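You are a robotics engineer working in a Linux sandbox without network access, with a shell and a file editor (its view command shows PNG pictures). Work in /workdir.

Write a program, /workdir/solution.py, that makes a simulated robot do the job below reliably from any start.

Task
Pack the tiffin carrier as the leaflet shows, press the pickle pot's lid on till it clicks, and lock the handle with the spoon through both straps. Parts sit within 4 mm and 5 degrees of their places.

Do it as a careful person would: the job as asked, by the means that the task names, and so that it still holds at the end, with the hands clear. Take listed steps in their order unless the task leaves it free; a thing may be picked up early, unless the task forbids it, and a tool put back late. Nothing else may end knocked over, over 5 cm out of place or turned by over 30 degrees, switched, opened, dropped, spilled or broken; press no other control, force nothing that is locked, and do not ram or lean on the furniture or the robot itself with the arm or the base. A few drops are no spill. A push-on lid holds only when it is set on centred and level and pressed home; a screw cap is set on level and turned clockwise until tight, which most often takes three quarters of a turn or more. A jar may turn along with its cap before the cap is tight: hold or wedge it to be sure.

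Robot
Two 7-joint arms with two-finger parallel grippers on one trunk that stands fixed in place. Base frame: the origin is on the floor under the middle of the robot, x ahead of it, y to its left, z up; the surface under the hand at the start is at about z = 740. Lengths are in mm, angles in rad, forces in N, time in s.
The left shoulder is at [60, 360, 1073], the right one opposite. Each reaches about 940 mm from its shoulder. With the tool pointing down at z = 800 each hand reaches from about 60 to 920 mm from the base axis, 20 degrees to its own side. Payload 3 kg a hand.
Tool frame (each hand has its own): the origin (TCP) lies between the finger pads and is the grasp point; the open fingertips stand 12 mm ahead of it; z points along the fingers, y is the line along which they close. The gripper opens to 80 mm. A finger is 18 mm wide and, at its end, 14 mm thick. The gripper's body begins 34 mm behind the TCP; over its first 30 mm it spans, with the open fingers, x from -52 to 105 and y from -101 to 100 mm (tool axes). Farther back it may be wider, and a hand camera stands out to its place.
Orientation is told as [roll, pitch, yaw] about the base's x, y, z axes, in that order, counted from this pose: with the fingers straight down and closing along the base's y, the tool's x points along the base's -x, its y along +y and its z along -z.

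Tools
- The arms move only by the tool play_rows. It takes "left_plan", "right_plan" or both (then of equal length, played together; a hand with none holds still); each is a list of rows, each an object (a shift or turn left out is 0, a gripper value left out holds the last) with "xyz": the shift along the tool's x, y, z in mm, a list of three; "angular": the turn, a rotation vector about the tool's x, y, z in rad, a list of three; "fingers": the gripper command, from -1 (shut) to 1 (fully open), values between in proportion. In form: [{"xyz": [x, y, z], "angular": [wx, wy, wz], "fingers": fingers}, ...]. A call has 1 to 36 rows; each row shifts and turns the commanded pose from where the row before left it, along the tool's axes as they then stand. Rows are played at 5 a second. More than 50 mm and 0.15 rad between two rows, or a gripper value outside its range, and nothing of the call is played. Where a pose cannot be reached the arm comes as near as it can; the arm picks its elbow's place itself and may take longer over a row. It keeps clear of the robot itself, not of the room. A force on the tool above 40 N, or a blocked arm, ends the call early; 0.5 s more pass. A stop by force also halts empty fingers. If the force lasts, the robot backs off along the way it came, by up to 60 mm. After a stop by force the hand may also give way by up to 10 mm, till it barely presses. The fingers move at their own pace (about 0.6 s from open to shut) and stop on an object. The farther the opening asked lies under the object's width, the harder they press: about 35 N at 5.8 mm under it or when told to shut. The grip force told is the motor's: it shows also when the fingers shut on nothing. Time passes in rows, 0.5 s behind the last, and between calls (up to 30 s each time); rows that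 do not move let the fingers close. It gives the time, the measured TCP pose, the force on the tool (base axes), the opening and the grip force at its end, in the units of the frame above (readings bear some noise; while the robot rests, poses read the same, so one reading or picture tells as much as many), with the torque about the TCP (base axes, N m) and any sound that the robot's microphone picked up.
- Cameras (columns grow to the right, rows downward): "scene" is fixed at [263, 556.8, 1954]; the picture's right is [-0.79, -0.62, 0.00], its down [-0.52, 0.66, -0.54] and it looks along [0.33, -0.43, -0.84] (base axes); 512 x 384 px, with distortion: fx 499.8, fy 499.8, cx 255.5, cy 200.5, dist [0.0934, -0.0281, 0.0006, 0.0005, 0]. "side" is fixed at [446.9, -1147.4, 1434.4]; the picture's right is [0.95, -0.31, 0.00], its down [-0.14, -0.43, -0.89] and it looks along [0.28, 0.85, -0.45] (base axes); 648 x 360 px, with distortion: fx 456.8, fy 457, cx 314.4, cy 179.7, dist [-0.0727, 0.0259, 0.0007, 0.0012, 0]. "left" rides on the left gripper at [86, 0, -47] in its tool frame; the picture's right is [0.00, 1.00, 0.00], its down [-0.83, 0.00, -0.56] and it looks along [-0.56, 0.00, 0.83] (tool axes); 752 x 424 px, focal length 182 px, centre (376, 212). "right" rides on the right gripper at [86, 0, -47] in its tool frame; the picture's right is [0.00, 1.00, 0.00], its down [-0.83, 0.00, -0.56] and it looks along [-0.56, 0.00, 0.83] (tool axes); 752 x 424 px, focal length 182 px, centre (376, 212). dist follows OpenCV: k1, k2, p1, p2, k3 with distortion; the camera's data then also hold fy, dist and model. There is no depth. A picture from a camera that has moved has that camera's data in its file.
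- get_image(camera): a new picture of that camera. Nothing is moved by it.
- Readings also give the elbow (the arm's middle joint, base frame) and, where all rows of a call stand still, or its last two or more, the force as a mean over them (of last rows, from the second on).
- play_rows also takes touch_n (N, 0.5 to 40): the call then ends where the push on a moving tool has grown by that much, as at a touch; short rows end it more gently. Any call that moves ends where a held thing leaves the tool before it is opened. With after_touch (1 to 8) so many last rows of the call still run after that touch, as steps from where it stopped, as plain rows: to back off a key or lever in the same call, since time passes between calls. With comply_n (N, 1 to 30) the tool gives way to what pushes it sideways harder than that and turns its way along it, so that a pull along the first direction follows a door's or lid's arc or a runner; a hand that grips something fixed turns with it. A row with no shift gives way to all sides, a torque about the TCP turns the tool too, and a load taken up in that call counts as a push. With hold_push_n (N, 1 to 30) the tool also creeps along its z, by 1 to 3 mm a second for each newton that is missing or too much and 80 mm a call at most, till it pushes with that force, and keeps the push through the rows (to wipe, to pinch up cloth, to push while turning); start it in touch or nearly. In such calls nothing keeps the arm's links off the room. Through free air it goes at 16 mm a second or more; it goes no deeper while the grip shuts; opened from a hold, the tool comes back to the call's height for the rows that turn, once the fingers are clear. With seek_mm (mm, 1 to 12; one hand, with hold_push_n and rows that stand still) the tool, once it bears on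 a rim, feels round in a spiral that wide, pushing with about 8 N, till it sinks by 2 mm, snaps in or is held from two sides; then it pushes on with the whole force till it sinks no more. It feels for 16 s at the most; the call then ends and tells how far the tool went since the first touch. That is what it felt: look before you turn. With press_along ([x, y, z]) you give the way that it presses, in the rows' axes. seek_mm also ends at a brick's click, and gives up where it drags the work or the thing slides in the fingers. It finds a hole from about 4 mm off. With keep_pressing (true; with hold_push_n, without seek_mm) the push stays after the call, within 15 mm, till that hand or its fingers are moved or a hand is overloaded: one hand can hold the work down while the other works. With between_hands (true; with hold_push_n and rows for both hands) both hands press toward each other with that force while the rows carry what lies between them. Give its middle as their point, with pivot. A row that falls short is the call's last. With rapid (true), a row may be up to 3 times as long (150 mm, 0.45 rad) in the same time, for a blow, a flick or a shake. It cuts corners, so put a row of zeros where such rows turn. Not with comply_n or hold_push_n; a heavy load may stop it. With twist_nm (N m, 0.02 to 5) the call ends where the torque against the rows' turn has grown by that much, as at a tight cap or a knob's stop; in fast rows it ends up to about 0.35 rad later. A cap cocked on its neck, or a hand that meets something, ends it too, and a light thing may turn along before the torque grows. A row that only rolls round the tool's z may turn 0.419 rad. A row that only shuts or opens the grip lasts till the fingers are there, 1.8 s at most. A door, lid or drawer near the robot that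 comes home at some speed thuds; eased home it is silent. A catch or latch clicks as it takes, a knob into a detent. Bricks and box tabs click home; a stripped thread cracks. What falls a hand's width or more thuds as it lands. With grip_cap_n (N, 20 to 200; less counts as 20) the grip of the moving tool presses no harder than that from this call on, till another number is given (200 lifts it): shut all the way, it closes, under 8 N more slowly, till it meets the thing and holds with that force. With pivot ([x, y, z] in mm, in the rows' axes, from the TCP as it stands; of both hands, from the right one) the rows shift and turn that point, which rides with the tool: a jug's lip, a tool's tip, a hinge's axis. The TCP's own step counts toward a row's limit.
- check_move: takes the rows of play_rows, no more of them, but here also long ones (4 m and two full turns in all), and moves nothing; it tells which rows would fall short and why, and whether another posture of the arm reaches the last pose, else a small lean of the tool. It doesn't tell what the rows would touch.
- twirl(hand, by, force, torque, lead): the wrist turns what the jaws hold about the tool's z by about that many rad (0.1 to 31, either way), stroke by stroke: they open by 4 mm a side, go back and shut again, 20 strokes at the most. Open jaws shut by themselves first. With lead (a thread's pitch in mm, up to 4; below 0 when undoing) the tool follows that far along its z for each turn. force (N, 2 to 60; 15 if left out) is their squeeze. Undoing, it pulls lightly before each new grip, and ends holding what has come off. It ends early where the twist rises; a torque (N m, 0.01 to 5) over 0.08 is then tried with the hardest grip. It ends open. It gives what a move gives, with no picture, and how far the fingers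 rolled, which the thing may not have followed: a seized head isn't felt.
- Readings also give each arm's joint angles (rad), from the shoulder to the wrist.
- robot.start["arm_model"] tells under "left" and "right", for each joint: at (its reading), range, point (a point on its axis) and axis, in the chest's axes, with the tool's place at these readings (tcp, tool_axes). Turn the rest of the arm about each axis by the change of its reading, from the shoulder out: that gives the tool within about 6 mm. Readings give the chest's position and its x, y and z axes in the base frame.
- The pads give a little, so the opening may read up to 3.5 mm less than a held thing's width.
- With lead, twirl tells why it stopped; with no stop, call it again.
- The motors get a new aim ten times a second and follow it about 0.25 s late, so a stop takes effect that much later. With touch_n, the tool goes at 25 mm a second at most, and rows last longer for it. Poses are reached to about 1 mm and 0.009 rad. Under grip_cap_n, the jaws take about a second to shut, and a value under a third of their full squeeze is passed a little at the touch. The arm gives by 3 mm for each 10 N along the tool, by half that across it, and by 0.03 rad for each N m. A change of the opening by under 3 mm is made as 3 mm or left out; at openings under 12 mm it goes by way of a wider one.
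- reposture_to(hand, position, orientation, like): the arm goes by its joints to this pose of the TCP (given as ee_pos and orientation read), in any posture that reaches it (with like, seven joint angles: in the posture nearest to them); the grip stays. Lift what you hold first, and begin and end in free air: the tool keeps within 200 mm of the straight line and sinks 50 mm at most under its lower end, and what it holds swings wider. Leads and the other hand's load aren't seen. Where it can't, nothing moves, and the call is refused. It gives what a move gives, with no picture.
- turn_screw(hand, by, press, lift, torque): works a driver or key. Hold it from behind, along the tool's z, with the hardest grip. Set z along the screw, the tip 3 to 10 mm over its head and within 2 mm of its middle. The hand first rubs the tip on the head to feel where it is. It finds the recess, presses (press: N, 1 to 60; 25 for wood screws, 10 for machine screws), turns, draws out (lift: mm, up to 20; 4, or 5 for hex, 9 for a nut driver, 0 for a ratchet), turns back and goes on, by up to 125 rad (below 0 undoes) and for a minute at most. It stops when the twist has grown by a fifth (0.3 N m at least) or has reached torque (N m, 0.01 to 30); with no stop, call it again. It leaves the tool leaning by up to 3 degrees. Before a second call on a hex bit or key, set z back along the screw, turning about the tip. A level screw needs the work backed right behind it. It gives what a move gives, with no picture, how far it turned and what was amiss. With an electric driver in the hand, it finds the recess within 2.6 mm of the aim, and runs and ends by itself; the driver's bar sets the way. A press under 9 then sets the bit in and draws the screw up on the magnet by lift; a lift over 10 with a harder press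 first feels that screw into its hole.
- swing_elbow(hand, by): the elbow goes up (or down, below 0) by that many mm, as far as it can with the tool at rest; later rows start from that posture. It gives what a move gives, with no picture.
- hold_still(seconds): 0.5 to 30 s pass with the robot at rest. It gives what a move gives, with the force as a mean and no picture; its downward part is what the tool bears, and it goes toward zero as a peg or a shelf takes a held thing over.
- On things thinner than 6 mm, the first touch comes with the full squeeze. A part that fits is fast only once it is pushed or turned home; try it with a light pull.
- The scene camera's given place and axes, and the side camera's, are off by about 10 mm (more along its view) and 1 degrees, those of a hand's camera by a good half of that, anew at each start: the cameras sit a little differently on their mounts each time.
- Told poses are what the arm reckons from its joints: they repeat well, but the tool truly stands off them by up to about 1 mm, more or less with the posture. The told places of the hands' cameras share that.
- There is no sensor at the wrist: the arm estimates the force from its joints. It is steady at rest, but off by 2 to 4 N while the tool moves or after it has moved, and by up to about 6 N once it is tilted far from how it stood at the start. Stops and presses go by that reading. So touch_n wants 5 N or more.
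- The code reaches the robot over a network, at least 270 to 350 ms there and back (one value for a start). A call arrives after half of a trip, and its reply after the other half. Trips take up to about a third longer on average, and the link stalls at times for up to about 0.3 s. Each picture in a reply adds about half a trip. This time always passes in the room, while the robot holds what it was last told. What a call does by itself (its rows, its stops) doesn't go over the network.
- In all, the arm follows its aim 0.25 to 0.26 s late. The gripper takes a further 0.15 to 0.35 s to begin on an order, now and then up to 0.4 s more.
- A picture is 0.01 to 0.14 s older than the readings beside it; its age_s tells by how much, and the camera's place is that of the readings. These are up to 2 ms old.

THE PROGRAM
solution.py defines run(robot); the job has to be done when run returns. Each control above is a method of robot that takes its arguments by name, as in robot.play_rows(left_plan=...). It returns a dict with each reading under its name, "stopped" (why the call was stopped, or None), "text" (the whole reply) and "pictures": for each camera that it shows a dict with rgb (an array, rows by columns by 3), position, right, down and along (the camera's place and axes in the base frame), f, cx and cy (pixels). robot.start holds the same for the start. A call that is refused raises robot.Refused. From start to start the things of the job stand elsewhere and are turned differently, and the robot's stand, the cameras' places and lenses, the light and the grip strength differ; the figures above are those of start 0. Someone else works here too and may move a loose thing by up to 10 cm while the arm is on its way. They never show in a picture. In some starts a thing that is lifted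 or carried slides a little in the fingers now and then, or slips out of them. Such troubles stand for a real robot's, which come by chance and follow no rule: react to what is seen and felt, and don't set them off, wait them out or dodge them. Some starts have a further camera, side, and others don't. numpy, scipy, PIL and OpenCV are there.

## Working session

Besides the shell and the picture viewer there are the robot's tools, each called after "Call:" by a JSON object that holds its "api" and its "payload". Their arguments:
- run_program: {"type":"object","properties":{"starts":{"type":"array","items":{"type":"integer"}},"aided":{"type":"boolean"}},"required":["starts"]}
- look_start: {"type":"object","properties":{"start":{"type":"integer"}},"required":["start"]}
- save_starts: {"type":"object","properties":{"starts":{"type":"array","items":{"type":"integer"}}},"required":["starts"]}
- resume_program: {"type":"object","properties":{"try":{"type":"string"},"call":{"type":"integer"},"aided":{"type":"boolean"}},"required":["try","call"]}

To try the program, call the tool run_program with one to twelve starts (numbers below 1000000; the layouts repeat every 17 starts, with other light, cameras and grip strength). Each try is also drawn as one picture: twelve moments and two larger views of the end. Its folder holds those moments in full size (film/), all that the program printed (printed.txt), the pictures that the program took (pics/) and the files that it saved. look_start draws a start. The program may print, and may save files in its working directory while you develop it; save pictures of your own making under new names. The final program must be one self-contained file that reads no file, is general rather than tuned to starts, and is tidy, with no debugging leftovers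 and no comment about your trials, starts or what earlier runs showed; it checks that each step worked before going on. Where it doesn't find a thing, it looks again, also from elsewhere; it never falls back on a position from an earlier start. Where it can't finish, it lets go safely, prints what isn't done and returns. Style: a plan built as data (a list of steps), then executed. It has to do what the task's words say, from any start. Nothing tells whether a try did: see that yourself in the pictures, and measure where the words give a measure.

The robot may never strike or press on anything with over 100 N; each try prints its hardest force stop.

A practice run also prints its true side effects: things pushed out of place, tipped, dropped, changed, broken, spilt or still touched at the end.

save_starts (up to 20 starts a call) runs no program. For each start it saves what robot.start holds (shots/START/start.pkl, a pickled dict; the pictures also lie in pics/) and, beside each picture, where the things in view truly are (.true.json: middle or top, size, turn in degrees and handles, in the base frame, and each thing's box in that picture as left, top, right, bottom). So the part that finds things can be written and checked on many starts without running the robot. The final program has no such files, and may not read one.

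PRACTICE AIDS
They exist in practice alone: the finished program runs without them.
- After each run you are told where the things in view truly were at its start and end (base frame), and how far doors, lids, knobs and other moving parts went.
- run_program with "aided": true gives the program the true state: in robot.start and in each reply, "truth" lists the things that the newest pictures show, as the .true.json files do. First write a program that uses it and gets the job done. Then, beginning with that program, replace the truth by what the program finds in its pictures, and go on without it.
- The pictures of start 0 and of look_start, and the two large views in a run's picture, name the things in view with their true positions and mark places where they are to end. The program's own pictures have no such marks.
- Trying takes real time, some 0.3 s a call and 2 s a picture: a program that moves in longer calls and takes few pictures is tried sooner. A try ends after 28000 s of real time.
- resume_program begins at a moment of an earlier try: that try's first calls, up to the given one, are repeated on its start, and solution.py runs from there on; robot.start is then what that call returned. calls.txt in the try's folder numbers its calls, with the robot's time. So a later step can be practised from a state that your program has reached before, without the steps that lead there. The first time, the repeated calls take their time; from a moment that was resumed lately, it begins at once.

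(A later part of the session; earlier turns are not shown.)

View /workdir/view/a.png

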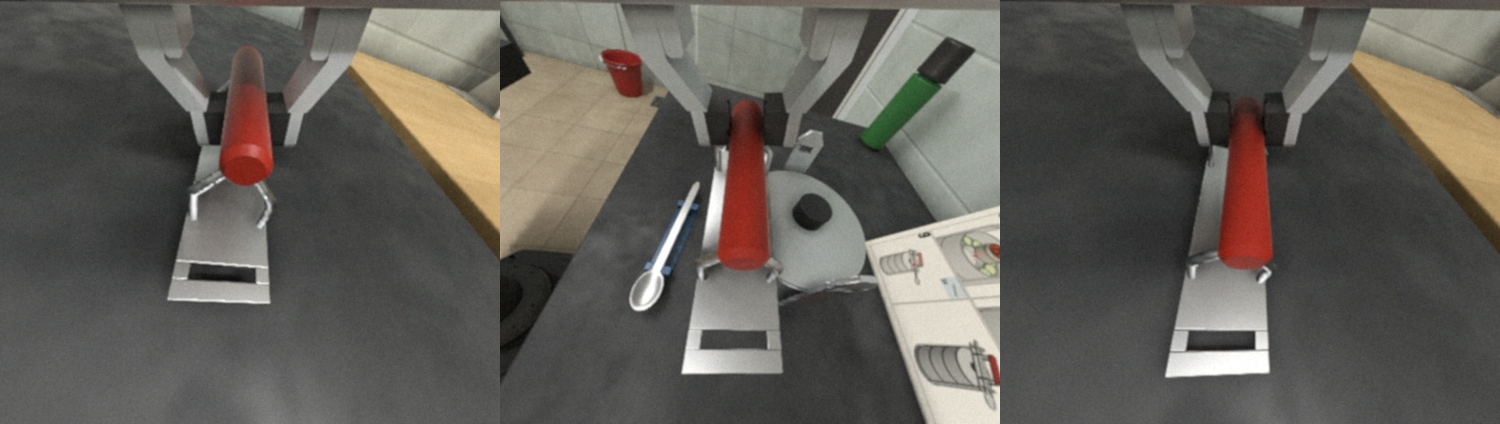

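```bash
cd /workdir && cmp solution.py runs/068_start700011/solution.py && echo "same file as in the last batch" && wc -l solution.py && python3 - <<'E'
import ast,re,collections
s=open('/workdir/solution.py').read(); t=ast.parse(s)
names=[n.name for n in ast.walk(t) if isinstance(n,(ast.FunctionDef,ast.ClassDef))]
for n in t.body:
    if isinstance(n,ast.Assign): names+=[x.id for g in n.targets for x in ast.walk(g) if isinstance(x,ast.Name)]
    if isinstance(n,(ast.Import,ast.ImportFrom)): names+=[a.asname or a.name for a in n.names]
c=collections.Counter(re.findall(r'\w+',s))
print('unused:',[n for n in set(names) if c[n]<2 and not n.startswith('__')])
print('prints:',[l.strip() for l in s.split('\n') if 'print(' in l])
E
grep -n -i "trial\|earlier\|debug\|todo\|start [0-9]\|truth\|aided\|imwrite\|open(" solution.py; sed -n 1,17p solution.py; grep -n "  # \|^# [A-Za-z]" solution.py
```

```text
same file as in the last batch
2326 solution.py
unused: ['run']
prints: ['print(f"Trying to {step.words}: {trouble}.")', 'print(f"While leaving the work: {trouble}.")', 'print("Not done: " + "; ".join(left.words for left in PLAN[number:]) + ".")', 'print("The tiffin carrier is packed and locked.")']
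"""Pack a tiffin carrier with two arms.

The job is a list of steps (PLAN, at the end of the file).  Every step looks
for its part, takes it, measures how it lies in the fingers, sets it in its
place and looks at the result.  Lengths are in mm and angles in rad; a pose is
a 4 x 4 matrix in the robot's base frame.
"""
import contextlib
import copy
import itertools
from dataclasses import dataclass, field, replace

import cv2
import numpy as np
from scipy.optimize import least_squares
from scipy.spatial.transform import Rotation

489:    along_fingers = np.r_[NOMINAL_MOUNT[2, :3], 0, 0, 0]     # the room tells little about that shift
502:GENTLE, FIRM = 20, 200      # limits of the grip's force, in N
557:        self.mount = NOMINAL_MOUNT          # where the camera sits
558:        self.told_mount = NOMINAL_MOUNT     # where the robot takes it to sit
562:    # What the arm can do.
605:    # What the arm tells.
636:    # What the arm does.
687:# A part's own frame has its origin under its middle and z up.  The frame's
688:# straps, the handle's plate and the spoon's stem lie along x.
893:    ways: tuple = (90,)         # the directions in which it can slide the part, in degrees from the part's x
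894:    sink: float = 20.0          # how far the fingertip first sinks, unless it meets the part
897:LEANS = {0: 0, -12: 0.3, -24: 1.8, -36: 4, 12: 6, 18: 10}     # farther forward, the camera sinks below a rim
931:    turns: int                  # in how many turns about z it looks the same
933:    width: float = None         # between the shut fingers
934:    gape: float = None          # opening of the fingers round it
935:    seat: np.ndarray = None     # its place in the frame
936:    hue: float = None           # of the food in it, in degrees
937:    squeeze: float = FIRM       # the most that it bears
938:    heights: tuple = (0.0,)     # at which its origin may lie over the table
940:    lying: np.ndarray = None    # if it has fallen over: the pose of its upright form in this one
1148:    if part is FRAME:   # the chart hardly shows its thin straps
1228:# The forearm's balls: how far they lie back from the wrist, how far toward the other arm, and their radius.
1353:    grip: np.ndarray            # the tool's pose in the part's frame, as last measured
1367:    failed: list = field(default_factory=list)      # arms and holds that have not worked
1671:# x, y, z, yaw and lean of the left tool for the first views; the right one mirrors them.
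1689:        self.load = None        # the transfer under way
1690:        self.locking = None     # the transfer that brings the spoon to the straps
1691:        self.astray = []        # parts that are not where the layout has them
1692:        self.setbacks = 0       # how often the step under way has failed
1694:    # Moving.
1727:    # Finding things.
1815:    # Taking and carrying.
1836:            edge_on = views[-1].eye[2] < place[2, 3] + 16       # such a view cannot confirm a flat part
1909:            if attempt:     # it may cling to a finger
1936:    # Turning a fallen part over.
1989:    # Setting parts in.
2056:    # Threading the spoon.
2105:    # The steps of the plan.
2234:    # After a trouble.
```

```bash
cd /workdir && cmp solution.py dev/clean_068.py && echo "identical to the last batch's file" && python3 -c "import ast;ast.parse(open('solution.py').read());print('parses')" && wc -l solution.py && grep -nE "open\(|pickle|imwrite|imread|np\.save|np\.load|truth" solution.py || true
```

```text
identical to the last batch's file
parses
2326 solution.py
976:POT = Part("pickle pot", pot_outline, [column(22, 28)], ROUND,
2308:    Step("set the pickle pot in the salad tin", Packer.pack, (POT,)),
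```

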